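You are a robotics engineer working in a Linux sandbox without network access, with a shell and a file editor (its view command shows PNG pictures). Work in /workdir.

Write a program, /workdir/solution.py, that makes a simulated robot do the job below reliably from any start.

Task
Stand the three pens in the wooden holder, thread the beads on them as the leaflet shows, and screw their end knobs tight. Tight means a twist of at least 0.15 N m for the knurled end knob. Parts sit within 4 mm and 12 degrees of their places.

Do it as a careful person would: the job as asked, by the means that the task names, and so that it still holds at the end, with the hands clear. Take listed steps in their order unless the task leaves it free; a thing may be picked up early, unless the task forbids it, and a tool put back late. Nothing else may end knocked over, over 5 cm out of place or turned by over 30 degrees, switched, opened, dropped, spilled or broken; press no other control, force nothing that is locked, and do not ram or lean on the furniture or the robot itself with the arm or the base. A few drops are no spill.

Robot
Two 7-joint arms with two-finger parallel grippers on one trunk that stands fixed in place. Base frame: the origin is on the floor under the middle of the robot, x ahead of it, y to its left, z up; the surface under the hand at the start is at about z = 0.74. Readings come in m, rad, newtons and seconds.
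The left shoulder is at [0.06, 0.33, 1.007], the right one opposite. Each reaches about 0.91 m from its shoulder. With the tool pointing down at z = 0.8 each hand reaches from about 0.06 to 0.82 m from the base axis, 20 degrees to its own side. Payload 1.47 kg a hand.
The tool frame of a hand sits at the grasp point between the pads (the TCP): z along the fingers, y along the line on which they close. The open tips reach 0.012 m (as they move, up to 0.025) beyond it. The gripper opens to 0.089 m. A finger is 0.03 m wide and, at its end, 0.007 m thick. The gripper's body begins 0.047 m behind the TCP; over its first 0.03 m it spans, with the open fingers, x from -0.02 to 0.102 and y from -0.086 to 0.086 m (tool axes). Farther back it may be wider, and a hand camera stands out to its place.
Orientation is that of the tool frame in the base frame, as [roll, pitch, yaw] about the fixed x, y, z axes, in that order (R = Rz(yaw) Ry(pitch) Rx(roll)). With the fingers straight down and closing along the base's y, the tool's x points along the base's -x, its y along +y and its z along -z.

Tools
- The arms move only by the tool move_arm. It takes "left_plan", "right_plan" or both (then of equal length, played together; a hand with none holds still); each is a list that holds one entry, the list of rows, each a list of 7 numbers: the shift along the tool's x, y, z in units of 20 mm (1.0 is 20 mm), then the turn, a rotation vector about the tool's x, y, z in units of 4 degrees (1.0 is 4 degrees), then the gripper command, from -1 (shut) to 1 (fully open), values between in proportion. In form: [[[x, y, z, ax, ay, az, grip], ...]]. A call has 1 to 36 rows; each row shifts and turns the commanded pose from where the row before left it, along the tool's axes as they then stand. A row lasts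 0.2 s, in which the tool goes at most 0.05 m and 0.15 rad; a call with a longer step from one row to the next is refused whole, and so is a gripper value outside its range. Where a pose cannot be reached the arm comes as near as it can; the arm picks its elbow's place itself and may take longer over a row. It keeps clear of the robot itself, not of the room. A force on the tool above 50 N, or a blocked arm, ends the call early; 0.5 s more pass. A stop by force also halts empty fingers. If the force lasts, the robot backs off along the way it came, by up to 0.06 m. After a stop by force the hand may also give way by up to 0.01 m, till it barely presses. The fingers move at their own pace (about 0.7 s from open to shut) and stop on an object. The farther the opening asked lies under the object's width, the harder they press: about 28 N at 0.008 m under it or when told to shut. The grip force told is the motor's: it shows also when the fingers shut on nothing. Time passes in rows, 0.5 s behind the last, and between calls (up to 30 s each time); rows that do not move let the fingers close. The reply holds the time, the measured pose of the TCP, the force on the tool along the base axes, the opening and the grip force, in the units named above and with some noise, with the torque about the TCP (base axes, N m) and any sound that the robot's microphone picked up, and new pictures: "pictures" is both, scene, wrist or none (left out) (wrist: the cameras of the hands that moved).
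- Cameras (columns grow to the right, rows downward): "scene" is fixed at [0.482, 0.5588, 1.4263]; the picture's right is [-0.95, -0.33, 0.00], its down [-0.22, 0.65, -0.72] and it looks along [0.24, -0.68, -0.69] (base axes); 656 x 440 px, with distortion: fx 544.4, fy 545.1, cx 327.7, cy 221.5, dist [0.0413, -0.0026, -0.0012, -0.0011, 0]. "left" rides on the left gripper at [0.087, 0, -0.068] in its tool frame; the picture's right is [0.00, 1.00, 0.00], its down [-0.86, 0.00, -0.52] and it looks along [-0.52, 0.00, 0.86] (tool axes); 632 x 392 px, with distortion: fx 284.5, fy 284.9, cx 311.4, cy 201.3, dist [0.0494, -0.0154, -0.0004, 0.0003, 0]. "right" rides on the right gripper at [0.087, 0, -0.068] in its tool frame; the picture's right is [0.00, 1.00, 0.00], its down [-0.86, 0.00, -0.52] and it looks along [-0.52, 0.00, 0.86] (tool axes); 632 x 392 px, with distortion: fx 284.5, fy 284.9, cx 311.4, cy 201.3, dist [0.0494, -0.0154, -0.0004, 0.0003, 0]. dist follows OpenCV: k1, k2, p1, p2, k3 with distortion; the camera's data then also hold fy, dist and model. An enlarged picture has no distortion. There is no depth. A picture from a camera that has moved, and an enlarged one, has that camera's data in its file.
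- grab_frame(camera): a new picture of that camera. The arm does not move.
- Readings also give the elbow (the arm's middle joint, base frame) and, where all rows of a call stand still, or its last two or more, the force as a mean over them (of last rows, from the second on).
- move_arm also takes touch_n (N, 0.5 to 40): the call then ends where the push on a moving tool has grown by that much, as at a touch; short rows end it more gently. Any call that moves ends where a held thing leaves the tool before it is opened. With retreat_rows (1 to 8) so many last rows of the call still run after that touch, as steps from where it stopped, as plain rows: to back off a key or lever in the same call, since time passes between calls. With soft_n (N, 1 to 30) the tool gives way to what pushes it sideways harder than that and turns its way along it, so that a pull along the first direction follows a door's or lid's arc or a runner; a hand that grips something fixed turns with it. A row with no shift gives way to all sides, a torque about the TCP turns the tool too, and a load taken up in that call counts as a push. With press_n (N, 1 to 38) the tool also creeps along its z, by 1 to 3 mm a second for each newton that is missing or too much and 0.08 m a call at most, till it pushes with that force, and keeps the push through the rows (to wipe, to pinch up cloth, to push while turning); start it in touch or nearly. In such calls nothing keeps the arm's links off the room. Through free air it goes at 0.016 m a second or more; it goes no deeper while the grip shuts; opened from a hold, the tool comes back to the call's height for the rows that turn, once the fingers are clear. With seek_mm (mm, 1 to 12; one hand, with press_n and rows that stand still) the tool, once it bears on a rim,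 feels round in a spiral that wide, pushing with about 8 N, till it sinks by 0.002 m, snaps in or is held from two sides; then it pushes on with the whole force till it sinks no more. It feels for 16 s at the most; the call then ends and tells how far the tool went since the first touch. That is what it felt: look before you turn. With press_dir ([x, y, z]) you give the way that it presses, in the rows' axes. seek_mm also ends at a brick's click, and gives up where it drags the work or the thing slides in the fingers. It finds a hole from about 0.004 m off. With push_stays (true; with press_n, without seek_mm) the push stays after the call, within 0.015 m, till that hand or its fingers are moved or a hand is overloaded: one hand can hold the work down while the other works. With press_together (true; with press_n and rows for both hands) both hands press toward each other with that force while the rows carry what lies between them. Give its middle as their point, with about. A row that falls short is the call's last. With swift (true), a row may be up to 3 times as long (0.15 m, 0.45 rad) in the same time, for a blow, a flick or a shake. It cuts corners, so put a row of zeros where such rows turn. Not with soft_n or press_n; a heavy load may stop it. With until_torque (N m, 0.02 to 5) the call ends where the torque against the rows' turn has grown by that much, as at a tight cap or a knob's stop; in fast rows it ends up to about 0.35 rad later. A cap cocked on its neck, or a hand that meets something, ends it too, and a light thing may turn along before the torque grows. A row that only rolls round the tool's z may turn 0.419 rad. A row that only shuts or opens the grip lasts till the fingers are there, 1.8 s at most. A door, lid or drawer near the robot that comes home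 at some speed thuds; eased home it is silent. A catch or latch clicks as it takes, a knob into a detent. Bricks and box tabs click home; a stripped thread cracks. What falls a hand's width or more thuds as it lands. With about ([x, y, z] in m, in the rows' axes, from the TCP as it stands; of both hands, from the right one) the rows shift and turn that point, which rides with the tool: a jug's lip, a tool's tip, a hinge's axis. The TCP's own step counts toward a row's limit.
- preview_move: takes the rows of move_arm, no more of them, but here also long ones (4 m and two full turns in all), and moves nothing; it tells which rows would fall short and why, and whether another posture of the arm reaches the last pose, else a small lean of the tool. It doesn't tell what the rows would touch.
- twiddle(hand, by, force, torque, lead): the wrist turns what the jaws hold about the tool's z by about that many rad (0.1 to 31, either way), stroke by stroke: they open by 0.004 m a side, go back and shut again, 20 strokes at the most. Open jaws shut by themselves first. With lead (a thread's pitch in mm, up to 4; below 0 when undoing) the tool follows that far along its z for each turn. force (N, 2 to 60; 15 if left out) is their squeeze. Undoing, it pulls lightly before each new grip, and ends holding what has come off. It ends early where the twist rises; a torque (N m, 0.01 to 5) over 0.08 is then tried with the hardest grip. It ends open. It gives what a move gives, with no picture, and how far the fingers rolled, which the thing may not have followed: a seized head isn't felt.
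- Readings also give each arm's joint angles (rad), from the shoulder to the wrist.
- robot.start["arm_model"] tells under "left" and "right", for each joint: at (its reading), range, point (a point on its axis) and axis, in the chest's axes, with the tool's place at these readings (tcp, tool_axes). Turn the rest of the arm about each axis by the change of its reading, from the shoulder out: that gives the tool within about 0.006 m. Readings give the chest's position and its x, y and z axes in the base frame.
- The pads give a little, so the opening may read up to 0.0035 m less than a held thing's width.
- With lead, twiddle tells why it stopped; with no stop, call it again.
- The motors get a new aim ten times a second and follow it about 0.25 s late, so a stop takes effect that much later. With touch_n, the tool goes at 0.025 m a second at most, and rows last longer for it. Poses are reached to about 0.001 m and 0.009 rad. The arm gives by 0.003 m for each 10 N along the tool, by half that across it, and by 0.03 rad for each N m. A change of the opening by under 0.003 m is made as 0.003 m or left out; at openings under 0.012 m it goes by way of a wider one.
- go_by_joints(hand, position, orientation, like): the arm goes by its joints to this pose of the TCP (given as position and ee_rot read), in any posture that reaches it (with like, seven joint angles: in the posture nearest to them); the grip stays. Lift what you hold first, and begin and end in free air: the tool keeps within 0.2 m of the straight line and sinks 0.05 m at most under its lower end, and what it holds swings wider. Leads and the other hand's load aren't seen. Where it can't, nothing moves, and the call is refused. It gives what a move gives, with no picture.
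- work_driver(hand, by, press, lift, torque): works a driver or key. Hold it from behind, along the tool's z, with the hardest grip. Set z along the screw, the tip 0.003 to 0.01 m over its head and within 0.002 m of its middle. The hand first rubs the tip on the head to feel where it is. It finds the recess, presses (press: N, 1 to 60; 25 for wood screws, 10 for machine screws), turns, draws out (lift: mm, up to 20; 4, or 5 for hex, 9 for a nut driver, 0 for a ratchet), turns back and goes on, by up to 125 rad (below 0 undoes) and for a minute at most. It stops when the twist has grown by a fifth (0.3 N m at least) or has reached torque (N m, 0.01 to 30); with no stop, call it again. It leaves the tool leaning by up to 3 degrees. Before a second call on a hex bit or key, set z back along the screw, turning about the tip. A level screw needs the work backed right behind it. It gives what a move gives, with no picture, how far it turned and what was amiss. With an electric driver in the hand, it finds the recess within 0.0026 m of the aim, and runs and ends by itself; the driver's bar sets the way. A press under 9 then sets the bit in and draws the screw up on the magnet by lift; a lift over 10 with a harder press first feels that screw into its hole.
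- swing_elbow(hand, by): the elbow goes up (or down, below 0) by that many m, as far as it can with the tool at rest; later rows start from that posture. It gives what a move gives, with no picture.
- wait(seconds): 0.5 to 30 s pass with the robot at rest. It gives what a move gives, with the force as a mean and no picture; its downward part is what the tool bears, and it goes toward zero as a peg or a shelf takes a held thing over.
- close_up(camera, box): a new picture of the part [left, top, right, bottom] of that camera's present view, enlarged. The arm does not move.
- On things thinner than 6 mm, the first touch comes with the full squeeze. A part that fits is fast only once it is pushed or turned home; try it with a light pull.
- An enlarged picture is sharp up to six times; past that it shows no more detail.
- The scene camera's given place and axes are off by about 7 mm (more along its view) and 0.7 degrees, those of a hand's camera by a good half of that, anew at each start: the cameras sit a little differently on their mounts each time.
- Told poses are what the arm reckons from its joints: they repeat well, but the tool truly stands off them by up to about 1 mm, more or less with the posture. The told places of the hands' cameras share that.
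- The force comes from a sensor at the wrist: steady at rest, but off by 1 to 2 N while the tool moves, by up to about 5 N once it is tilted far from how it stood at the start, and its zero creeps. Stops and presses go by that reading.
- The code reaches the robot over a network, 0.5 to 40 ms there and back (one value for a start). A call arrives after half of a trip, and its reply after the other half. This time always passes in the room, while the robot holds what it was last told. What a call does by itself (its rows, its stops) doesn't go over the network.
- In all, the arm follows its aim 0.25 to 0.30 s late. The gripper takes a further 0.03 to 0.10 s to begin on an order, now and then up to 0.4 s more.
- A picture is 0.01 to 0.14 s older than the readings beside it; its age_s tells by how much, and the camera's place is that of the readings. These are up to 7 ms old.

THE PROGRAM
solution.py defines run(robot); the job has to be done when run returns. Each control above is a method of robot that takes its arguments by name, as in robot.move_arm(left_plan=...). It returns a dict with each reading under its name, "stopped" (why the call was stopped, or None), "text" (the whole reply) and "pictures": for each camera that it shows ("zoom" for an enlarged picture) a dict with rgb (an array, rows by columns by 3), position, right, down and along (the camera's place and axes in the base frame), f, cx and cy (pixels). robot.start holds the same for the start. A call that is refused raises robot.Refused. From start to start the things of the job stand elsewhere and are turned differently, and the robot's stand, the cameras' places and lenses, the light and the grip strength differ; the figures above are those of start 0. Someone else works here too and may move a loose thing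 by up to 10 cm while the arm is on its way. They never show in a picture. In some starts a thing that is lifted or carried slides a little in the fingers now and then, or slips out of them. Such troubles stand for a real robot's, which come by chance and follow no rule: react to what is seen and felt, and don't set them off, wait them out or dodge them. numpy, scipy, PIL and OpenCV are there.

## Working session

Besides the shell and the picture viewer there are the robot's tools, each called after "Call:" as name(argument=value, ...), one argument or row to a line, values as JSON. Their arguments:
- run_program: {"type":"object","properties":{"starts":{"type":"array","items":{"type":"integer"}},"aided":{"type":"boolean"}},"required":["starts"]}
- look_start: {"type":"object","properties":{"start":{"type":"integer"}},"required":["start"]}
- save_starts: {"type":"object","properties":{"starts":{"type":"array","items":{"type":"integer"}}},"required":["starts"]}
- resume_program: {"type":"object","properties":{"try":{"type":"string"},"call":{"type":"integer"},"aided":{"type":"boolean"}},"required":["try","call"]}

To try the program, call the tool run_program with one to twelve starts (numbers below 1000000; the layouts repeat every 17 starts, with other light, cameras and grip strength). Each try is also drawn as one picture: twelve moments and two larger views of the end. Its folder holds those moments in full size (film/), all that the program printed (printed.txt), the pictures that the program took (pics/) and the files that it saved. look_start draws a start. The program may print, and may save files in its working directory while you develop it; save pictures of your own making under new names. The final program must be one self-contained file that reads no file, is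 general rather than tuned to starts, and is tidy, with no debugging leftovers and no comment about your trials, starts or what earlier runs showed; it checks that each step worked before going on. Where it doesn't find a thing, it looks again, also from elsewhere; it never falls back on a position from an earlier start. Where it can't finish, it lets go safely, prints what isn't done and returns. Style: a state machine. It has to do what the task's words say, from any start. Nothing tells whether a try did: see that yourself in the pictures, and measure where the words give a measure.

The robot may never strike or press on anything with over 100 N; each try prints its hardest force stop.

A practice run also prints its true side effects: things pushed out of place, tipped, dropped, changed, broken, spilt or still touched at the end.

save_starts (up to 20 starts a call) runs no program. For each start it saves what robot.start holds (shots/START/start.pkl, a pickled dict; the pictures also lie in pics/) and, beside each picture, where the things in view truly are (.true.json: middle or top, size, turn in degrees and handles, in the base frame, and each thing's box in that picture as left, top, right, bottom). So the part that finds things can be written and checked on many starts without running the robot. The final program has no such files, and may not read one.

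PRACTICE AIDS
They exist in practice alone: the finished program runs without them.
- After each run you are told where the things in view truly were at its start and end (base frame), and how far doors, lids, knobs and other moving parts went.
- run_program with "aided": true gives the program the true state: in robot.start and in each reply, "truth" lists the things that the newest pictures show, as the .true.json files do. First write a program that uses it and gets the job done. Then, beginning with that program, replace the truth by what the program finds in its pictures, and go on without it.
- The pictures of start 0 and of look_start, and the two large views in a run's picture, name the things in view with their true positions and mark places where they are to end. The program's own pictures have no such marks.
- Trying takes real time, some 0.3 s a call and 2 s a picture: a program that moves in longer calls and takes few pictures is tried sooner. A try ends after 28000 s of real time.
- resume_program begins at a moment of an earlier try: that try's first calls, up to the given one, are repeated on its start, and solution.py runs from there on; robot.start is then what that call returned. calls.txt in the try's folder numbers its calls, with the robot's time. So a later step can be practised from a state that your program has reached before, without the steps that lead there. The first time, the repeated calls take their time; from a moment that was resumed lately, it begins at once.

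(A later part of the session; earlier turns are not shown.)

View /workdir/v/a.png

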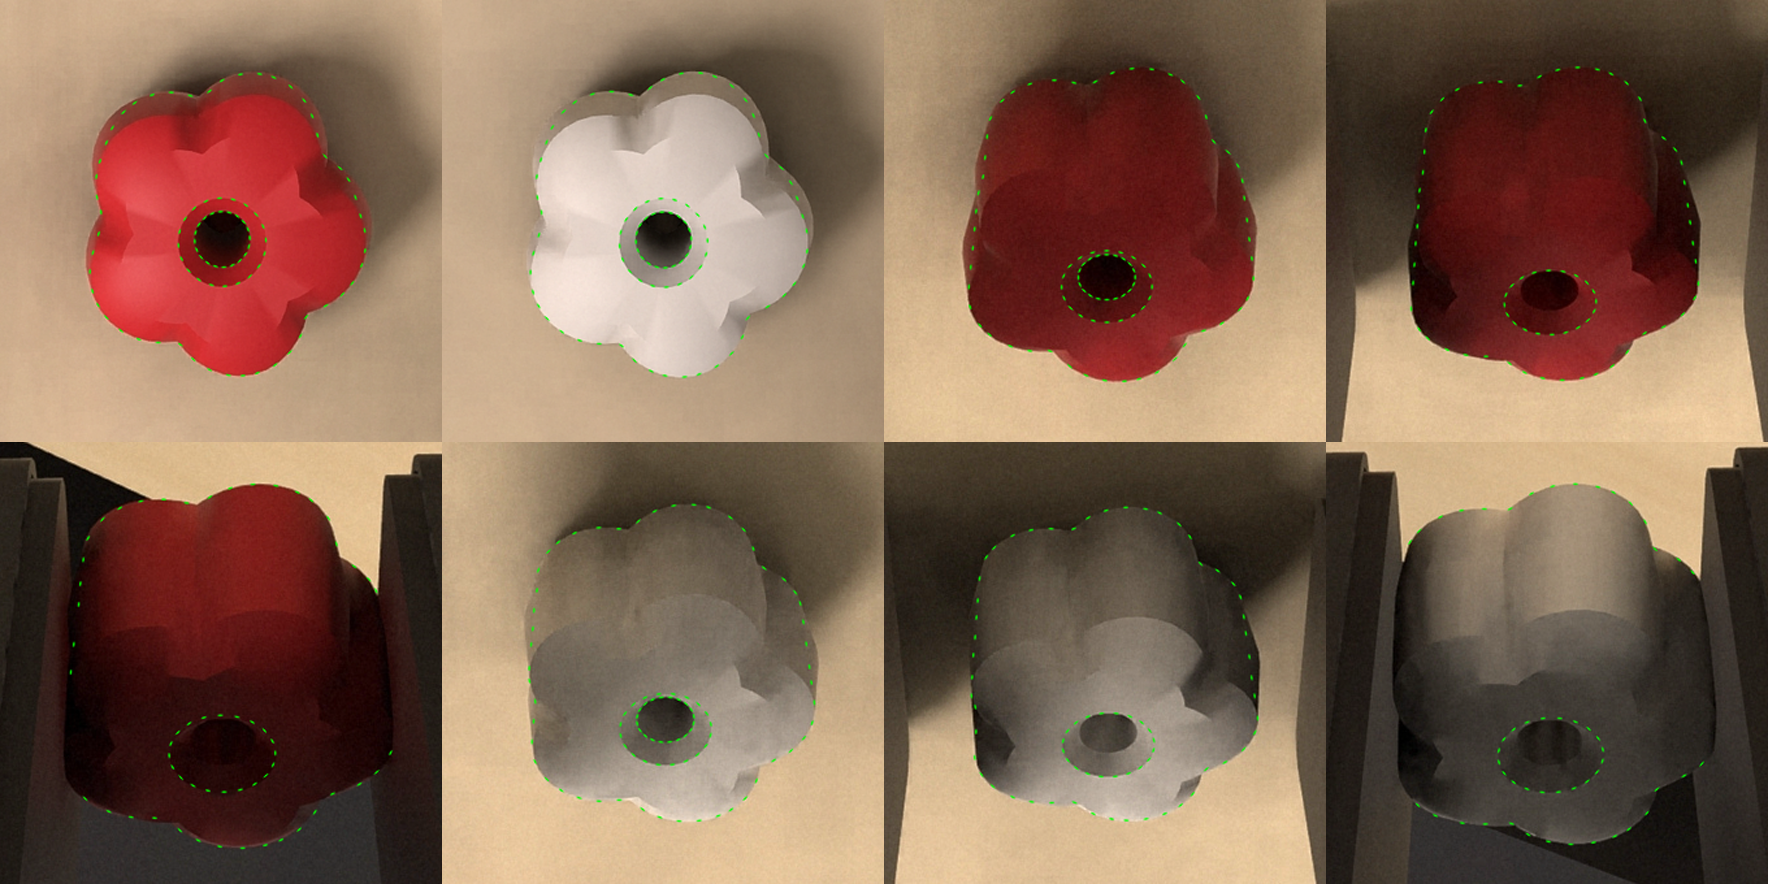

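```bash
cd /workdir && ls -la . dev && wc -l dev/p*.py && cat dev/p1_geom.py dev/p2_view.py
```

```text
.:
total 112
drwxr-xr-x  8 agent agent  4096 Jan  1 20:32 .
drwxr-xr-x 22 root  root   4096 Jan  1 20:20 ..
drwxr-xr-x  2 agent agent  4096 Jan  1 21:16 dev
-rw-r--r--  1 agent agent  1393 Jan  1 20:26 mont.py
drwxr-xr-x  2 agent agent  4096 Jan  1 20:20 pics
drwxr-xr-x 15 agent agent  4096 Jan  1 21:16 runs
drwxr-xr-x 19 agent agent  4096 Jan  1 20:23 shots
-rw-r--r--  1 agent agent 69094 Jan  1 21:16 solution.py
drwxr-xr-x  3 agent agent  4096 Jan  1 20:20 start0
-rw-r--r--  1 agent agent   797 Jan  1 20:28 tile.py
-rw-r--r--  1 agent agent   877 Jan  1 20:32 tilelog.py
drwxr-xr-x  2 agent agent  4096 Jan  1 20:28 v

dev:
total 180
drwxr-xr-x 2 agent agent  4096 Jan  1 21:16 .
drwxr-xr-x 8 agent agent  4096 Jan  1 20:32 ..
-rw-r--r-- 1 agent agent   880 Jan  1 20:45 a1.py
-rw-r--r-- 1 agent agent  1906 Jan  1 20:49 a2.py
-rw-r--r-- 1 agent agent  3316 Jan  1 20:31 base0.py
-rw-r--r-- 1 agent agent   889 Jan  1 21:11 build.py
-rw-r--r-- 1 agent agent  1429 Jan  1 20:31 e1.py
-rw-r--r-- 1 agent agent  1042 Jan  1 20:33 e2.py
-rw-r--r-- 1 agent agent  1387 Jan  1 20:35 e3.py
-rw-r--r-- 1 agent agent  2096 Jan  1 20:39 e4.py
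-rw-r--r-- 1 agent agent   831 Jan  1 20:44 e5.py
-rw-r--r-- 1 agent agent  1548 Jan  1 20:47 e6.py
-rw-r--r-- 1 agent agent  3326 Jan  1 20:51 e7.py
-rw-r--r-- 1 agent agent   820 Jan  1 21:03 fix.pkl
-rw-r--r-- 1 agent agent  4912 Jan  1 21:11 harness.py
-rw-r--r-- 1 agent agent   804 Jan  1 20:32 k1.py
-rw-r--r-- 1 agent agent  1131 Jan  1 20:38 k2.py
-rw-r--r-- 1 agent agent  2552 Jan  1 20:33 kin.py
-rw-r--r-- 1 agent agent   805 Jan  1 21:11 lib.py
-rw-r--r-- 1 agent agent  2539 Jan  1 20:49 p1_geom.py
-rw-r--r-- 1 agent agent 12817 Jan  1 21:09 p2_view.py
-rw-r--r-- 1 agent agent  5500 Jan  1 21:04 p3_holder.py
-rw-r--r-- 1 agent agent  7639 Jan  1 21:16 p4_parts.py
-rw-r--r-- 1 agent agent  7955 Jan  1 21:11 p5_hand.py
-rw-r--r-- 1 agent agent 21554 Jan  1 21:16 p6_task.py
-rw-r--r-- 1 agent agent   776 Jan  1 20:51 rec.py
-rw-r--r-- 1 agent agent   562 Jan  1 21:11 show.py
-rw-r--r-- 1 agent agent   365 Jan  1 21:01 t1.py
-rw-r--r-- 1 agent agent  1847 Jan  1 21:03 t2.py
-rw-r--r-- 1 agent agent   800 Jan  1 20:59 t3.py
-rw-r--r-- 1 agent agent   554 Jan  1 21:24 t4.py
-rw-r--r-- 1 agent agent  1972 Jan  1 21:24 t5.py
-rw-r--r-- 1 agent agent  1084 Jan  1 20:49 tools.py
  103 dev/p1_geom.py
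  271 dev/p2_view.py
  116 dev/p3_holder.py
  156 dev/p4_parts.py
  184 dev/p5_hand.py
  454 dev/p6_task.py
 1284 total
"""Beaded pens: stand three pens in the holder, thread the beads, screw the knobs tight.

All lengths are in metres and all angles in radians, in the robot's base frame.
"""
import itertools

import cv2
import numpy as np
from scipy.optimize import least_squares
from scipy.spatial.transform import Rotation

MM = 0.001
DEG = np.pi / 180
UP = np.array([0.0, 0.0, 1.0])


# ------------------------------------------------------------------ geometry

def unit(v):
    v = np.asarray(v, float)
    return v / np.maximum(np.linalg.norm(v, axis=-1, keepdims=True), 1e-12)


def norm(v):
    return float(np.linalg.norm(v))


def wrap(angle, period=2 * np.pi):
    return (angle + period / 2) % period - period / 2


def heading(yaw):
    return np.array([np.cos(yaw), np.sin(yaw), 0.0])


def bearing(v):
    return float(np.arctan2(v[1], v[0]))


def at_height(point, z):
    return np.array([point[0], point[1], z])


def angle_between(a, b):
    return float(np.arccos(np.clip(unit(a) @ unit(b), -1, 1)))


def turn(rotvec):
    return cv2.Rodrigues(np.asarray(rotvec, float))[0]


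def rotvec(matrix):
    return Rotation.from_matrix(matrix).as_rotvec()


def frame_along(axis, hint=(1.0, 0.0, 0.0)):
    """Axes whose z is `axis` and whose x is as near to `hint` as can be."""
    z = unit(axis)
    y = np.cross(z, hint)
    if norm(y) < 1e-3:
        y = np.cross(z, np.roll(hint, 1))
    y = unit(y)
    return np.column_stack([np.cross(y, z), y, z])


def tool_axes(azimuth, pitch=0.0):
    """Fingers down with the camera towards `azimuth`, then raised that way by `pitch`."""
    return frame_along(-UP, heading(azimuth)) @ turn([0, pitch, 0])


class Pose:
    """A place `p` and axes `R`; a part's z is its own axis."""

    def __init__(self, p, R=np.eye(3)):
        self.p = np.array(p, float)
        self.R = np.array(R, float)

    @property
    def axis(self):
        return self.R[:, 2]

    def __call__(self, local):
        return np.asarray(local, float) @ self.R.T + self.p

    def __mul__(self, other):
        return Pose(self(other.p), self.R @ other.R)

    def inverse(self):
        return Pose(-self.R.T @ self.p, self.R.T)

    def local(self, points):
        return (np.asarray(points, float) - self.p) @ self.R

    def shifted(self, by):
        return Pose(self.p + by, self.R)

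    def nudged(self, x):
        """Moved by x[:3] and turned by x[3:6], both in its own axes."""
        return Pose(self(x[:3]), self.R @ turn(x[3:6]))


def upright(point, yaw=0.0):
    return Pose(point, turn(UP * yaw))


# ------------------------------------------------------------------ pictures

CAMERA_MOUNT = Pose([0.087, 0.0, -0.068], frame_along([-0.517, 0.0, 0.856], [0.0, 1.0, 0.0]))
FINGER_HALF_WIDTH = 0.0165
FINGER_BLOCKS = ((-0.001, 0.010, -0.05, 0.026), (0.0, 0.016, -0.05, 0.006), (0.0, 0.05, -0.06, -0.018))
COLOUR_MIX = np.array([[0.33, 0.34, 0.33], [1.1, -1.1, 0.0], [0.45, 0.45, -0.9]], np.float32)


class View:
    """One picture. `fix` is the camera's true seat relative to its told place; `table` the table's colour."""

    def __init__(self, picture, fix=Pose([0, 0, 0]), mount=CAMERA_MOUNT, table=(100, 90, 70), opening=0.09):
        self.rgb = np.asarray(picture['rgb'])
        self.table = np.asarray(table, np.float32)
        self.opening = opening
        axes = np.column_stack([picture['right'], picture['down'], picture['along']])
        self.told = Pose(picture['position'], Rotation.from_matrix(axes).as_matrix())
        self.pose = self.told * fix
        self.tool = self.told * mount.inverse()
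        self.focal = np.array([picture['f'], picture.get('fy', picture['f'])], float)
        self.centre = np.array([picture['cx'], picture['cy']], float)
        self.dist = np.array(picture.get('dist', np.zeros(5)), float)
        self.size = np.array(self.rgb.shape[1::-1])
        self.floor = 0.12 * float(np.percentile(self.rgb[::4, ::4], 90)) + 2
        self._blurred = {}

    @property
    def eye(self):
        return self.pose.p

    def pixels(self, local):
        depth = np.maximum(local[..., 2], 1e-3)
        x = np.clip(local[..., 0] / depth, -2, 2)
        y = np.clip(local[..., 1] / depth, -2, 2)
        k1, k2, p1, p2, _ = self.dist
        r2 = x * x + y * y
        gain = 1 + k1 * r2 + k2 * r2 * r2
        u = x * gain + 2 * p1 * x * y + p2 * (r2 + 2 * x * x)
        v = y * gain + 2 * p2 * x * y + p1 * (r2 + 2 * y * y)
        return np.stack([u, v], -1) * self.focal + self.centre

    def project(self, points):
        return self.pixels(self.pose.local(points))

    def inside(self, uv, margin=2):
        return np.all((uv >= margin) & (uv <= self.size - 1 - margin), axis=-1)

    def ray(self, uv):
        uv = np.asarray(uv, float)
        local = np.r_[(uv - self.centre) / self.focal, 1.0]
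        for _ in range(8):
            local[:2] += (uv - self.pixels(local)) / self.focal * 0.9
        return unit(self.pose.R @ local)

    def on_level(self, uv, z):
        ray = self.ray(uv)
        return self.eye + ray * (z - self.eye[2]) / ray[2]

    def scale(self, point):
        """Pixels per metre at that point."""
        return self.focal[0] / max(self.pose.local(point)[2], 0.01)

    def blurred(self, blur):
        if blur not in self._blurred:
            self._blurred[blur] = cv2.GaussianBlur(self.rgb.astype(np.float32), (0, 0), blur)
        return self._blurred[blur]

    def tones(self, blur):
        """Log brightness and two log colour ratios."""
        return np.log(self.blurred(blur) + self.floor) @ COLOUR_MIX.T

    def colours(self, points):
        uv = self.project(points)
        return sample(self.blurred(1.1), uv[None])[0][self.inside(uv)]

    def tint(self, rgb):
        """The same three tones, counted from those of the table."""
        floor = 0.04 * self.table.mean()
        return np.log((rgb + floor) / (self.table + floor)) @ COLOUR_MIX.T


def sample(image, uv, border=cv2.BORDER_REPLICATE):
    uv = uv.astype(np.float32)
    return cv2.remap(image, uv[..., 0], uv[..., 1], cv2.INTER_LINEAR, borderMode=border)


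def behind_fingers(view, points):
    """Which of the points the hand's own fingers hide."""
    eye, half = view.tool.local(view.eye), view.opening / 2
    rays = view.tool.local(points) - eye
    hidden = np.zeros(rays.shape[:-1], bool)
    for inner, outer, low, high in FINGER_BLOCKS:
        for side in (1, -1):
            a = (np.array([-FINGER_HALF_WIDTH, side * (half + inner), low]) - eye) / (rays + 1e-9)
            b = (np.array([FINGER_HALF_WIDTH, side * (half + outer), high]) - eye) / (rays + 1e-9)
            enter, leave = np.minimum(a, b).max(-1), np.maximum(a, b).min(-1)
            hidden |= (enter < leave) & (enter < 1) & (leave > 0)
    return hidden


class Plan:
    """A picture redrawn as a map of the level plane at height z."""

    def __init__(self, view, z, low, high, step=MM):
        self.view, self.z, self.step = view, z, step
        self.low = np.array(low[:2], float)
        x, y = np.meshgrid(np.arange(low[0], high[0], step), np.arange(low[1], high[1], step))
        self.points = np.stack([x, y, np.full_like(x, z)], -1)
        self.uv = view.project(self.points)
        self.seen = view.inside(self.uv) & (view.pose.local(self.points)[..., 2] > 0.02)
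        self.seen[self.seen] = ~behind_fingers(view, self.points[self.seen])
        blur = max(0.7, 0.4 * step * view.scale(view.on_level(view.size / 2, z)))
        self.tint = view.tint(sample(view.blurred(blur), self.uv))

    def point(self, column_row):
        return np.r_[self.low + np.asarray(column_row) * self.step, self.z]

    def cells(self, points):
        return (np.asarray(points)[..., :2] - self.low) / self.step


# ------------------------------------------------------------------ outlines
# An outline is a list of edges in a part's own axes. An edge is (name, points, tangents).

def line(name, a, b, count):
    a, b = np.array(a, float), np.array(b, float)
    share = (np.arange(count)[:, None] + 0.5) / count
    return name, a + share * (b - a), np.tile(unit(b - a), (count, 1))


def ring(name, radius, z, count, start=0.0, span=2 * np.pi):
    a = start + span * (np.arange(count) + 0.5) / count
    points = np.column_stack([radius * np.cos(a), radius * np.sin(a), np.full(count, z)])
    return name, points, np.column_stack([-np.sin(a), np.cos(a), np.zeros(count)])


def only(edge, keep):
    return edge[0], edge[1][keep], edge[2][keep]


def moved(edge, pose):
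    return edge[0], pose(edge[1]), edge[2] @ pose.R.T


def flanks(name, radius, z0, z1, eye, count):
    """The two sides of a cylinder as seen from `eye`."""
    swing = np.arccos(min(radius / max(norm(eye[:2]), 1e-6), 1.0))
    sides = [radius * heading(bearing(eye) + sign * swing) for sign in (1, -1)]
    return [line(name, sides[0] + UP * z0, sides[0] + UP * z1, count),
            line(name, sides[1] + UP * z1, sides[1] + UP * z0, count)]


def hexagon(flats, z=0.0):
    return np.array([flats / np.sqrt(3) * heading((30 + 60 * k) * DEG) + UP * z for k in range(6)])


class Trace:
    """A part's outline as it falls in one view."""

    def __init__(self, view, outline, pose, hidden=None):
        edges = [e for e in outline(pose.local(view.eye)) if len(e[1])]
        self.view = view
        names = np.concatenate([[e[0]] * len(e[1]) for e in edges])
        local = np.vstack([e[1] for e in edges])
        tangents = np.vstack([e[2] for e in edges])
        uv = view.project(pose(local))
        along = unit(view.project(pose(local + 0.1 * MM * tangents)) - uv)
        keep = view.inside(uv, 4)
        if hidden is not None:
            keep &= ~hidden(view, pose(local))
        self.names, self.local, self.uv, self.along = names[keep], local[keep], uv[keep], along[keep]
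        self.across = self.along[:, ::-1] * [1, -1]

    def slopes(self, pose):
        """How each point's pixel moves with the six ways of nudging the pose."""
        return np.stack([(self.view.project(pose.nudged(step)(self.local)) - self.uv) / 1e-5
                         for step in 1e-5 * np.eye(6)], -1)

    def edges(self, reach, blur):
        """For each point the nearby edge: its offset in pixels and its strength."""
        offsets = np.arange(-reach - 1, reach + 1.01, 0.5)
        lines = self.uv[:, None] + offsets[:, None] * self.across[:, None]
        image = self.view.blurred(blur)
        profile = np.mean([sample(image, lines + shift * blur * self.along[:, None])
                           for shift in (-3, -1.5, 0, 1.5, 3)], 0)
        profile = (profile / (profile.mean(1, keepdims=True) + self.view.floor)) @ COLOUR_MIX.T
        strength = np.linalg.norm(profile[:, 2:] - profile[:, :-2], axis=-1) * blur
        offsets = offsets[1:-1]
        left, mid, right = strength[:, :-2], strength[:, 1:-1], strength[:, 2:]
        worth = (mid > left) * (mid >= right) * mid / (mid + 0.03)
        worth = worth * np.exp(-0.5 * (offsets[1:-1] / (0.8 * reach)) ** 2)
        rows, best = np.arange(len(mid)), worth.argmax(1)
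        a, b, c = left[rows, best], mid[rows, best], right[rows, best]
        fine = np.clip(0.25 * (a - c) / np.minimum(a - 2 * b + c, -1e-9), -0.5, 0.5)
        return offsets[1:-1][best] + fine, b * (worth[rows, best] > 0)

    def match_map(self, reach, shrink):
        """How well the outline matches for each shift of it in the picture."""
        tones = cv2.resize(self.view.tones(0.6 + 0.5 * shrink), None, fx=1 / shrink, fy=1 / shrink,
                           interpolation=cv2.INTER_AREA)
        gx, gy = cv2.Sobel(tones, cv2.CV_32F, 1, 0) / 8, cv2.Sobel(tones, cv2.CV_32F, 0, 1) / 8
        xx, yy, xy = (gx * gx).sum(-1), (gy * gy).sum(-1), (gx * gy).sum(-1)
        damp = xx + yy + 2 * np.median(xx + yy) + 1e-5
        n = int(np.ceil(reach / shrink))
        cos2, sin2 = np.pad((xx - yy) / damp, n + 1), np.pad(2 * xy / damp, n + 1)
        total = np.zeros((2 * n + 1, 2 * n + 1), np.float32)
        cells = np.round((self.uv + 0.5) / shrink - 0.5).astype(int) + 1
        for (u, v), (a, b) in zip(cells, self.across):
            window = np.s_[v:v + 2 * n + 1, u:u + 2 * n + 1]
            total += np.float32(a * a - b * b) * cos2[window] + np.float32(2 * a * b) * sin2[window]
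        return total / max(len(cells), 1), (np.arange(2 * n + 1) - n) * shrink


def search(view, outline, pose, spread, reach, hidden=None):
    """Slide the outline over the picture by up to `reach`; gives the best pose and its match."""
    trace = Trace(view, outline, pose, hidden)
    if len(trace.uv) < 8:
        return pose, 0.0
    pixels = reach * view.scale(pose(trace.local.mean(0)))
    total, shifts = trace.match_map(pixels, int(np.clip(round(view.scale(pose.p) * 0.15 * MM), 1, 3)))
    total -= 0.03 * (shifts[:, None] ** 2 + shifts ** 2) / pixels ** 2
    row, column = np.unravel_index(total.argmax(), total.shape)
    slopes = trace.slopes(pose).reshape(-1, 6) * spread
    wanted = np.tile([shifts[column], shifts[row]], len(trace.uv))
    step = np.linalg.solve(slopes.T @ slopes + len(wanted) * 0.3 * np.eye(6), slopes.T @ wanted)
    return pose.nudged(step * spread), float(total.max())


class Fit:
    """A part's pose refined on the edges in one or more views.

    `spread` is how far the pose may be from `prior` in each of its six ways, and `support` the
    share of each named edge that was found where the fitted outline has it.
    """

    def __init__(self, views, outline, pose, spread, hidden=None, prior=None, reaches=(7, 4, 3, 2)):
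        prior = prior or pose
        spread = np.asarray(spread, float)
        self.pose, self.support, self.share, self.count = pose, {}, 0.0, 0
        for reach in reaches:
            rows, offsets, weights, names = [], [], [], []
            for view in views:
                trace = Trace(view, outline, self.pose, hidden)
                if len(trace.uv):
                    offset, strength = trace.edges(reach, 1.5 if reach > 4 else 1.1)
                    rows.append(np.einsum('ni,nij->nj', trace.across, trace.slopes(self.pose)))
                    offsets.append(offset)
                    weights.append(strength ** 2 / (strength ** 2 + 0.02 ** 2))
                    names.append(trace.names)
            if not rows:
                return
            rows, offsets = np.vstack(rows) * spread, np.concatenate(offsets)
            weights, names = np.concatenate(weights), np.concatenate(names)
            drift = self.pose.inverse() * prior
            pull = np.r_[drift.p, rotvec(drift.R)] / spread
            step = np.zeros(6)
            for width in (reach, 0.5 * reach, 0.3 * reach, 0.3 * reach, 0.3 * reach):
                w = weights / (1 + ((offsets - rows @ step) / width) ** 2) ** 2
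                step = np.linalg.solve(rows.T @ (rows * w[:, None]) + np.eye(6), rows.T @ (offsets * w) + pull)
            self.pose = self.pose.nudged(step * spread)
        good = np.exp(-0.5 * (offsets - rows @ step) ** 2) * np.minimum(weights / 0.4, 1)
        self.count = len(good)
        self.support = {str(name): float(good[names == name].mean()) for name in set(names)}
        self.share = float(good.mean())


def spread(x, y, z, tilt, spin):
    """How unsure a pose is: millimetres along its axes, degrees of tilt and of spin."""
    return np.array([x * MM, y * MM, z * MM, tilt * DEG, tilt * DEG, spin * DEG])
```

```bash
cd /workdir && cat dev/p3_holder.py dev/p4_parts.py
```

```text
# ------------------------------------------------------------------ the holder
# Its pose is the middle of its top, with x along the row of holes.

TABLE = 0.74
HOLDER_SIZE = np.array([170, 75, 42]) * MM
HOLDER_TOP = TABLE + HOLDER_SIZE[2]
HOLES = {k: np.array([k * 56 * MM, 0.0, -1.2 * MM]) for k in (-1, 0, 1)}
DESK = np.array([0.28, -0.62]), np.array([0.95, 0.55])      # where things are looked for

TINTS = {'table': (0.0, 0.0), 'wood': (0.19, 0.28), 'grey': (-0.1, -0.21), 'white': (-0.06, -0.15),
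         'pink': (0.5, -0.14), 'teal': (-1.2, -0.62), 'purple': (0.34, -0.67), 'red': (1.1, 0.26),
         'orange': (0.52, 0.81), 'yellow': (0.12, 1.15), 'green': (-0.7, 0.17), 'blue': (-0.62, -0.82)}


def likeness(tint, colour):
    """From 0 to 1: how much these tints look like that colour, in light or in shade."""
    wanted = np.array(TINTS[colour], np.float32)
    size = norm(wanted)
    stronger = tint[..., 1:] @ wanted / size - size
    aside = tint[..., 1:] @ wanted[::-1].dot([[1, 0], [0, -1]]).astype(np.float32) / size
    like = np.exp(-0.5 * (stronger / (0.03 + 0.3 * size)) ** 2 - 0.5 * (aside / (0.04 + 0.11 * size)) ** 2)
    return (like * (tint[..., 0] > (-0.7 if colour == 'white' else -1.7))).astype(np.float32)


def hole_outline(eye):
    corners = hexagon(12.4 * MM)
    return [line('hole', 0.85 * corners[i - 1] + 0.15 * corners[i], 0.15 * corners[i - 1] + 0.85 * corners[i], 4)
            for i in range(6)]


def holder_outline(eye):
    x, y, _ = HOLDER_SIZE / 2
    edges = []
    for sign in (1, -1):
        edges.append(line('side', [sign * (8 * MM - x), sign * y, 0], [sign * (x - 8 * MM), sign * y, 0], 30))
        edges.append(line('end', [sign * x, sign * (y - 8 * MM), 0], [sign * x, sign * (8 * MM - y), 0], 20))
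    return edges


def holder_corners(holder, grow=0.0, z=0.0):
    x, y, _ = HOLDER_SIZE / 2 + grow
    return holder([[x, y, z], [-x, y, z], [-x, -y, z], [x, -y, z]])


def polygon(shape, cells):
    mask = np.zeros(shape, np.float32)
    cv2.fillConvexPoly(mask, cv2.convexHull(np.round(cells * 8).astype(np.int32)), 1.0, cv2.LINE_8, 3)
    return mask


def spot_holder(view):
    """The holder's rough pose from the patch of wood colour, or None."""
    plan = Plan(view, HOLDER_TOP, *DESK, step=2 * MM)
    wood = (likeness(plan.tint, 'wood') > 0.25) & plan.seen
    vote = np.where(wood, 1.0, -0.6 * plan.seen).astype(np.float32)
    rough = plan.point(np.unravel_index(cv2.blur(vote, (35, 35)).argmax(), vote.shape)[::-1])
    shift = (view.eye - rough) * HOLDER_SIZE[2] / (view.eye[2] - TABLE)
    best = 0.0, None
    for yaw in np.arange(0, 180, 3) * DEG:
        top = holder_corners(upright([0, 0, 0], yaw))
        shape = polygon((141, 141), np.vstack([top, top + shift])[:, :2] / plan.step + 70)
        score = cv2.filter2D(vote, -1, shape, borderType=cv2.BORDER_CONSTANT) / shape.sum()
        if score.max() > best[0]:
            best = score.max(), upright(plan.point(np.unravel_index(score.argmax(), score.shape)[::-1]), yaw)
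    return best[1] if best[0] > 0.6 else None


def fit_holder(view, holder, reach=8 * MM):
    """The holder's pose from the edges of its top, or None if it is not about there."""
    pose, _ = search(view, holder_outline, holder, spread(8, 8, 0.01, 0.01, 0.1), reach, behind_fingers)
    fit = Fit([view], holder_outline, pose, spread(5, 5, 0.3, 0.05, 4), behind_fingers, reaches=(10, 7, 4, 3, 2))
    if min(fit.support.get('side', 0), fit.support.get('end', 0)) < 0.45:
        return None
    return upright(at_height(fit.pose.p, HOLDER_TOP), bearing(fit.pose.R[:, 0]))


def sight_holes(view, holder):
    """The pixel of each empty hole that this view shows."""
    found = {}
    for k, hole in HOLES.items():
        pose, match = search(view, hole_outline, holder * Pose(hole), spread(9, 9, 0.01, 0.01, 0.01), 20 * MM,
                             behind_fingers)
        fit = Fit([view], hole_outline, pose, spread(2, 2, 15, 0.01, 5), behind_fingers, reaches=(4, 3, 2))
        if fit.share > 0.7 and fit.count == 24:
            found[k] = view.project(fit.pose.p)
    return found


def calibrate(views, holder):
    """How the camera sits on its mount, the holder's pose, and the miss that is left (m)."""
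    sightings = [(view, HOLES[k], uv) for view in views for k, uv in sight_holes(view, holder).items()]
    if len(sightings) < 7:
        return None
    unsure = np.r_[spread(4, 4, 6, 0.5, 0.5), spread(20, 20, 0.7, 0.05, 10)]

    def unpack(x):
        return Pose([0, 0, 0]).nudged((x * unsure)[:6]), holder.nudged((x * unsure)[6:])

    def misses(x):
        fix, pose = unpack(x)
        return np.concatenate([(view.pixels((view.told * fix).local(pose(hole))) - uv) / view.scale(pose.p)
                               for view, hole, uv in sightings])

    best = least_squares(lambda x: np.r_[misses(x) / (0.25 * MM), 0.7 * x], np.zeros(12), loss='soft_l1').x
    return (*unpack(best), float(np.percentile(np.abs(misses(best)), 80)))


def lettering(view, holder, side):
    """How much print there is on the long face at that side (1 or -1) of the holder."""
    x, z = np.meshgrid(np.arange(-60, 60, 0.5) * MM, np.arange(-34, -8, 0.5) * MM)
    face = holder(np.stack([x, np.full_like(x, side * HOLDER_SIZE[1] / 2), z], -1))
    tone = view.tint(sample(view.blurred(1.1), view.project(face)))[..., 0]
    ink = cv2.morphologyEx(cv2.GaussianBlur(tone, (0, 0), 1), cv2.MORPH_BLACKHAT, np.ones((1, 13), np.uint8))
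    return float(np.percentile(ink, 95))


# ------------------------------------------------------------------ beads and knobs
# Their pose is their middle, with z along the bore.

PART_HEIGHT = 16 * MM
TRAY_FLOOR = TABLE + 4 * MM


class Turned:
    """The outline of a bead or knob, from its profile (radius, z) and the rings on it, in mm."""

    def __init__(self, profile, rings, petals=0):
        profile = np.array(profile, float) * MM
        self.rings, self.petals = rings, petals
        self.radius = profile[:, 0].max()
        steps = np.linspace(0, len(profile) - 1, 19)
        radius, z = (np.interp(steps, np.arange(len(profile)), column)[:, None] for column in profile.T)
        a = np.arange(180) * 2 * DEG
        radius = radius * (0.8 + 0.2 * np.abs(np.cos(petals * a / 2)) ** 0.9)
        self.surface = np.stack([radius * np.cos(a), radius * np.sin(a), z + 0 * a], -1).reshape(-1, 3)

    def __call__(self, eye):
        edges = [self.silhouette(eye)]
        for name, radius, z, widest in self.rings:
            if angle_between(eye - UP * z * MM, UP * z) < widest * DEG:
                edges.append(ring(name, radius * MM, z * MM, 20))
        return edges

    def silhouette(self, eye, sectors=100):
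        seen = self.surface @ frame_along(eye)
        flat = seen[:, :2] / (norm(eye) - seen[:, 2:])
        sector = (np.arctan2(flat[:, 1], flat[:, 0]) / (2 * np.pi) * sectors + sectors).astype(int) % sectors
        order = np.lexsort((np.linalg.norm(flat, axis=1), sector))
        rim = self.surface[order[np.r_[np.diff(sector[order]) > 0, True]]]
        return 'rim', rim[::2], unit(np.roll(rim, -1, 0) - np.roll(rim, 1, 0))[::2]

    def standing(self):
        return [turn(UP * yaw) for yaw in (np.arange(6) * 12 * DEG if self.petals else [0.0])]

    def toppled(self):
        """Every other way in which it may have come to rest."""
        tilts = {ROUND: (30, 50, 70, 90), FLOWER: (90,), KNOB: (90, 135, 180)}[self]
        return [frame_along(heading(yaw) * np.sin(tilt * DEG) + UP * np.cos(tilt * DEG), UP) @ spin
                for tilt in tilts for yaw in np.arange(16 if tilt < 180 else 1) * 22.5 * DEG
                for spin in self.standing()[::3]]


def both_ends(*rings):
    return [(name, radius, end * z, widest) for end in (1, -1) for name, radius, z, widest in rings]


BORE = both_ends(('mouth', 3.35, 8.0, 70), ('bore', 2.12, 6.85, 40))
ROUND = Turned([(9.5 * np.cos(a), 9.5 * np.sin(a)) for a in np.linspace(-1, 1, 19)],
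               BORE + both_ends(('flat', 5.27, 8.0, 70)))
FLOWER = Turned([(8.2, -8), (11.8, -3.3), (11.8, 3.3), (8.2, 8)], BORE, petals=5)
KNOB = Turned([(6.92, -8), (6.92, 2.9), (6.73, 3.9), (2.97, 8)],
              [('flat', 2.97, 8, 70), ('shoulder', 6.73, 3.9, 45)])


def peaks(score, least, apart, count=5):
    """The (row, column) of the highest tops of a map."""
    tops = np.argwhere((score >= cv2.dilate(score, np.ones((apart, apart), np.uint8))) & (score > least))
    return sorted(tops, key=lambda top: -score[tuple(top)])[:count]


def colour_spots(view, colour):
    """Where there are patches of that colour of about a bead's size."""
    plan = Plan(view, TRAY_FLOOR + 10 * MM, *DESK, step=2 * MM)
    r = np.hypot(*np.mgrid[-11:12, -11:12]) * plan.step
    disc, around = r < 8.5 * MM, (r > 16 * MM) & (r < 22 * MM)
    kernel = (disc / disc.sum() - 2 * around / around.sum()).astype(np.float32)
    score = cv2.filter2D(likeness(plan.tint, colour) * plan.seen, -1, kernel)
    return [plan.point(top[::-1]) for top in peaks(score, 0.15, 11)]


def outline_spots(view, shape, orientations):
    """Where in an enlarged picture the shape's outline matches."""
    z = TRAY_FLOOR + PART_HEIGHT / 2
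    middle = view.on_level(view.size / 2, z)
    shrink = int(np.clip(round(view.scale(middle) * 0.4 * MM), 1, 3))
    maps = [Trace(view, shape, Pose(middle, axes)).match_map(view.size[0] / 2, shrink) for axes in orientations]
    shifts = maps[0][1]
    tops = peaks(np.max([total for total, _ in maps], 0), 0.22, int(view.scale(middle) * 16 * MM / shrink))
    return [view.on_level(view.size / 2 + shifts[top[::-1]], z) for top in tops]


def fit_resting(view, shape, point, orientations, reach=7 * MM):
    """The best fit of a shape that rests near that point in one of these orientations."""
    starts = [search(view, shape, Pose(point, axes), spread(5, 5, 5, 0.01, 0.01), reach, behind_fingers)
              for axes in orientations]
    starts.sort(key=lambda start: -start[1])
    tilt = 1.0 if orientations[0][2, 2] > 0.99 else 10.0
    fits = [Fit([view], shape, Pose(view.on_level(view.project(pose.p), point[2]), pose.R),
                spread(3, 3, 3, tilt, 10 if shape.petals else 0.01), behind_fingers) for pose, _ in starts[:3]]
    return max(fits, key=lambda fit: fit.share * (fit.count > 25))


# ------------------------------------------------------------------ pens
# A pen's pose is its tip, with z towards the rod and two corners of the barrel along y.

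BARREL = 13 * MM, 82 * MM
COLLAR_TOP = 86 * MM
PEN_LENGTH = 140 * MM
PEN_SEATED = TABLE + 6 * MM         # height of the tip in the holder
PEN_ON_RAILS = TABLE + 18 * MM      # height of its axis


def pen_outline(eye):
    corners = hexagon(12 * MM)
    facing = [np.dot(eye - corners[i], corners[i] + corners[i - 1]) > 0 for i in range(6)]
    edges = flanks('rod', 1.5 * MM, COLLAR_TOP + 8 * MM, PEN_LENGTH - 2 * MM, eye, 7)
    for i in range(6):
        if facing[i] != facing[(i + 1) % 6]:
            edges.append(line('barrel', corners[i] + UP * (BARREL[0] + 2 * MM), corners[i] + UP * BARREL[1], 20))
        if facing[i]:
            for z, shrink in ((BARREL[0] - MM, 0.85), (BARREL[1], 1.0)):
                edges.append(line('end', shrink * corners[i - 1] + UP * z, shrink * corners[i] + UP * z, 3))
    if eye[2] > COLLAR_TOP + 10 * MM:
        edges.append(ring('collar', 5.6 * MM, COLLAR_TOP, 12))
    for side in (1, -1):
        across = heading(bearing(eye) + side * np.pi / 2)
        edges.append(line('cone', across * 0.6 * MM, across * 4.4 * MM + UP * 10 * MM, 5))
    return edges


def pen_spots(view, colour):
    """Middle and direction of each barrel-sized patch of that colour."""
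    plan = Plan(view, PEN_ON_RAILS, *DESK, step=2 * MM)
    like = np.sqrt(likeness(plan.tint, colour)) * plan.seen
    rows, columns = np.mgrid[-26:27, -26:27] * plan.step
    yaws, scores = np.arange(0, 180, 4) * DEG, []
    for yaw in yaws:
        along = np.abs(columns * np.cos(yaw) + rows * np.sin(yaw))
        across = np.abs(rows * np.cos(yaw) - columns * np.sin(yaw))
        inside = (along < 35 * MM) & (across < 6.5 * MM)
        around = (along < 48 * MM) & (across < 20 * MM) & ((along > 38 * MM) | (across > 10 * MM))
        scores.append(cv2.filter2D(like, -1, (inside / inside.sum() - 2 * around / around.sum()).astype(np.float32)))
    return [(plan.point(top[::-1]), yaws[np.argmax(scores, 0)[tuple(top)]])
            for top in peaks(np.max(scores, 0), 0.25, 25, 3)]


def lying_pen(middle, yaw):
    return Pose(middle - heading(yaw) * np.mean(BARREL), frame_along(heading(yaw), UP))


def fit_lying_pen(view, pen):
    pose, _ = search(view, pen_outline, pen, spread(0.01, 6, 6, 0.01, 0.01), 8 * MM, behind_fingers)
    return Fit([view], pen_outline, pose, [6 * MM, 4 * MM, 4 * MM, 4 * DEG, 1.5 * DEG, 2 * DEG], behind_fingers,
               reaches=(10, 7, 4, 3, 2))


def rod_outline(eye, length):
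    """The top `length` of a rod, in axes at its top."""
    edges = [ring('top', 0.85 * MM, 0.0, 12), ring('edge', 1.5 * MM, -0.7 * MM, 10, bearing(eye) + np.pi / 2, np.pi)]
    return edges + flanks('rod', 1.5 * MM, -length, -1.5 * MM, eye, 10)
```

```bash
cd /workdir && cat dev/p5_hand.py
```

```text
# ------------------------------------------------------------------ a hand

FULL_OPENING = 0.0889
FINGERTIP = 0.024       # how far the nearly shut fingers reach past the TCP
MAX_ROWS = 36
ARM_LENGTH = 0.649      # shoulder to wrist, stretched
WRIST_BACK = 0.247      # from the TCP back to the wrist, along the tool
WRIST_ASIDE = 0.076     # and across the tool


class Trouble(Exception):
    """A step did not go as planned; the state machine looks again and starts it anew."""


class Hand:
    """One arm with its gripper and camera."""

    def __init__(self, robot, name):
        self.robot, self.name = robot, name
        self.side = 1 if name == 'left' else -1
        start = robot.start
        chest = Pose(start['chest position'], np.transpose(start['chest axes']))
        self.shoulder = chest(start['arm_model'][name]['point'][0])
        self.reading = start
        self.aim = self.pose
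        self.opening = FULL_OPENING
        self.held = None                # pose of the held thing in the tool's axes
        self.fix = Pose([0, 0, 0])
        self.blank = View(start['pictures'][name])
        self.table = self.blank.table
        self.mount_samples = []
        self.view_of(start['pictures'][name])

    # readings

    def read(self, what):
        return self.reading[f'{self.name}_{what}']

    @property
    def pose(self):
        return Pose(self.read('position'), Rotation.from_euler('xyz', self.read('ee_rot')).as_matrix())

    @property
    def width(self):
        return self.read('grip_width')

    def call(self, control, **arguments):
        try:
            self.reading = getattr(self.robot, control)(**arguments)
        except self.robot.Refused as refusal:
            raise Trouble(f'{control} was refused: {refusal}')
        return self.reading['stopped']

    # camera

    @property
    def mount(self):
        return CAMERA_MOUNT.nudged(np.median(self.mount_samples, 0))

    def view_of(self, picture):
        if len(self.mount_samples) < 25:
            seen = (self.pose * CAMERA_MOUNT).inverse() * View(picture).told
            self.mount_samples.append(np.r_[seen.p, rotvec(seen.R)])
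        return View(picture, self.fix, self.mount, self.table, self.width)

    def look(self, point=None, span=None):
        """A picture; with `point`, enlarged so that it is about `span` high around that point."""
        if point is None:
            return self.view_of(self.robot.grab_frame(camera=self.name)['pictures'][self.name])
        local = (self.pose * self.mount * self.fix).local(point)
        size = self.blank.size
        zoom = np.clip(size[1] * max(local[2], 0.02) / (self.blank.focal[1] * span), 1.05, 6)
        half = np.round(size / zoom / 2)
        middle = np.clip(np.round(self.blank.pixels(local)), half, size - half)
        box = [int(v) for v in np.r_[middle - half, middle + half]]
        return self.view_of(self.robot.close_up(camera=self.name, box=box)['pictures']['zoom'])

    def viewpoint(self, point, azimuth, distance, right=0.0, down=-0.3, pitch=0.0):
        """A tool pose in reach that shows `point` at that distance and that place in the picture."""
        for more in np.arange(0, 56, 5) * DEG:
            axes = tool_axes(azimuth, pitch + more)
            pose = Pose(point - axes @ CAMERA_MOUNT(np.array([right, down, 1.0]) * distance), axes)
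            if self.can_reach(pose):
                return pose
        return None

    # reach

    def stretch(self, pose):
        """The length of arm that this pose needs."""
        to_shoulder = pose.local(self.shoulder) + [0, 0, WRIST_BACK]
        return float(np.hypot(to_shoulder[2], norm(to_shoulder[:2]) - WRIST_ASIDE))

    def outward(self, point):
        return bearing(point - self.shoulder)

    def twist(self, pose):
        """How far the camera's side is turned from the way that the arm points."""
        return wrap(bearing(np.cross(pose.R[:, 1], -UP)) - self.outward(pose([0, 0, -WRIST_BACK / 2])))

    def azimuth(self, pose):
        """The camera's side, counted so that the last joint never passes its end."""
        return self.outward(pose([0, 0, -WRIST_BACK / 2])) + self.twist(pose)

    def can_reach(self, pose, spare=8 * MM):
        return 0.24 < self.stretch(pose) < ARM_LENGTH - spare and abs(self.twist(pose)) < 140 * DEG

    def raised(self, pose, z):
        """The pose at that height or above, drawn in as far as the arm's length asks."""
        if pose.p[2] >= z:
            return pose
        pose = Pose(at_height(pose.p, z), pose.R)
        while self.stretch(pose) > ARM_LENGTH - 3 * MM:
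            pose = pose.shifted(-2 * MM * heading(self.outward(pose([0, 0, -WRIST_BACK]))))
        return pose

    def clearance(self, pose, points, opening=None):
        """The least distance between the hand at that pose and the points (x, y, z, radius)."""
        half = (self.opening if opening is None else opening) / 2
        blocks = [(-FINGER_HALF_WIDTH, FINGER_HALF_WIDTH, half + inner, half + outer, low, high)
                  for inner, outer, low, high in FINGER_BLOCKS]
        blocks += [(-0.022, 0.104, -1, half + 0.045, -0.085, -0.047), (-0.055, 0.104, -1, 0.05, -0.26, -0.083)]
        local = pose.local(points[:, :3])[:, None]
        local[..., 1] = np.abs(local[..., 1])
        blocks = np.array(blocks)
        outside = np.maximum(np.maximum(blocks[:, ::2] - local, local - blocks[:, 1::2]), 0)
        return float((np.linalg.norm(outside, axis=-1) - points[:, 3:]).min())

    # motion

    def path(self, stops, step):
        """Poses from the present aim through the stops, one for each row."""
        poses = [self.aim]
        for end in stops:
            start = poses[-1]
            a0, a1 = self.azimuth(start), self.azimuth(end)
            lean0, lean1 = turn(-UP * a0) @ start.R, turn(-UP * a1) @ end.R
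            lean = rotvec(lean0.T @ lean1)
            count = max(1, int(np.ceil(max(norm(end.p - start.p) / step, np.hypot(a1 - a0, norm(lean)) / 0.12))))
            poses += [Pose(start.p + t * (end.p - start.p), turn(UP * (a0 + t * (a1 - a0))) @ lean0 @ turn(t * lean))
                      for t in np.arange(1, count + 1) / count]
        return poses

    def send(self, steps, **options):
        grip = float(np.clip(2 * self.opening / FULL_OPENING - 1, -1, 1))
        rows = [[float(v) for v in np.r_[step.p / 0.02, rotvec(step.R) / (4 * DEG), grip]] for step in steps]
        return self.call('move_arm', **{f'{self.name}_plan': [rows]}, **options)

    def move(self, *stops, step=0.03, settle=1, **options):
        """Go through the poses; gives the reason if the move was stopped on the way."""
        poses = self.path(stops, step)
        poses += poses[-1:] * settle
        for first in range(0, len(poses) - 1, MAX_ROWS):
            batch = poses[first:first + MAX_ROWS + 1]
            stopped = self.send([a.inverse() * b for a, b in zip(batch, batch[1:])], **options)
            error = batch[-1].inverse() * self.pose
            astray = 'press_n' not in options and (norm(error.p) > 6 * MM or norm(rotvec(error.R)) > 3 * DEG)
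            if stopped or astray:
                self.aim = self.pose
                return stopped or 'the pose is out of reach'
            self.aim = batch[-1]
        if 'press_n' in options:
            self.aim = self.pose
        elif 'touch_n' not in options:
            self.aim = self.aim.nudged(0.3 * np.r_[error.p, rotvec(error.R)])
        return None

    def go(self, *stops, **options):
        """A move that has to arrive."""
        stopped = self.move(*stops, **options)
        if stopped:
            raise Trouble(f'{self.name} arm: {stopped}')

    def grip(self, opening):
        self.opening = opening
        self.send([Pose([0, 0, 0])])

    def back_off(self, distance):
        self.go(self.aim * Pose([0, 0, -distance]), step=0.012)

    def rise(self, z):
        self.go(self.raised(self.aim, z), step=0.012)
```

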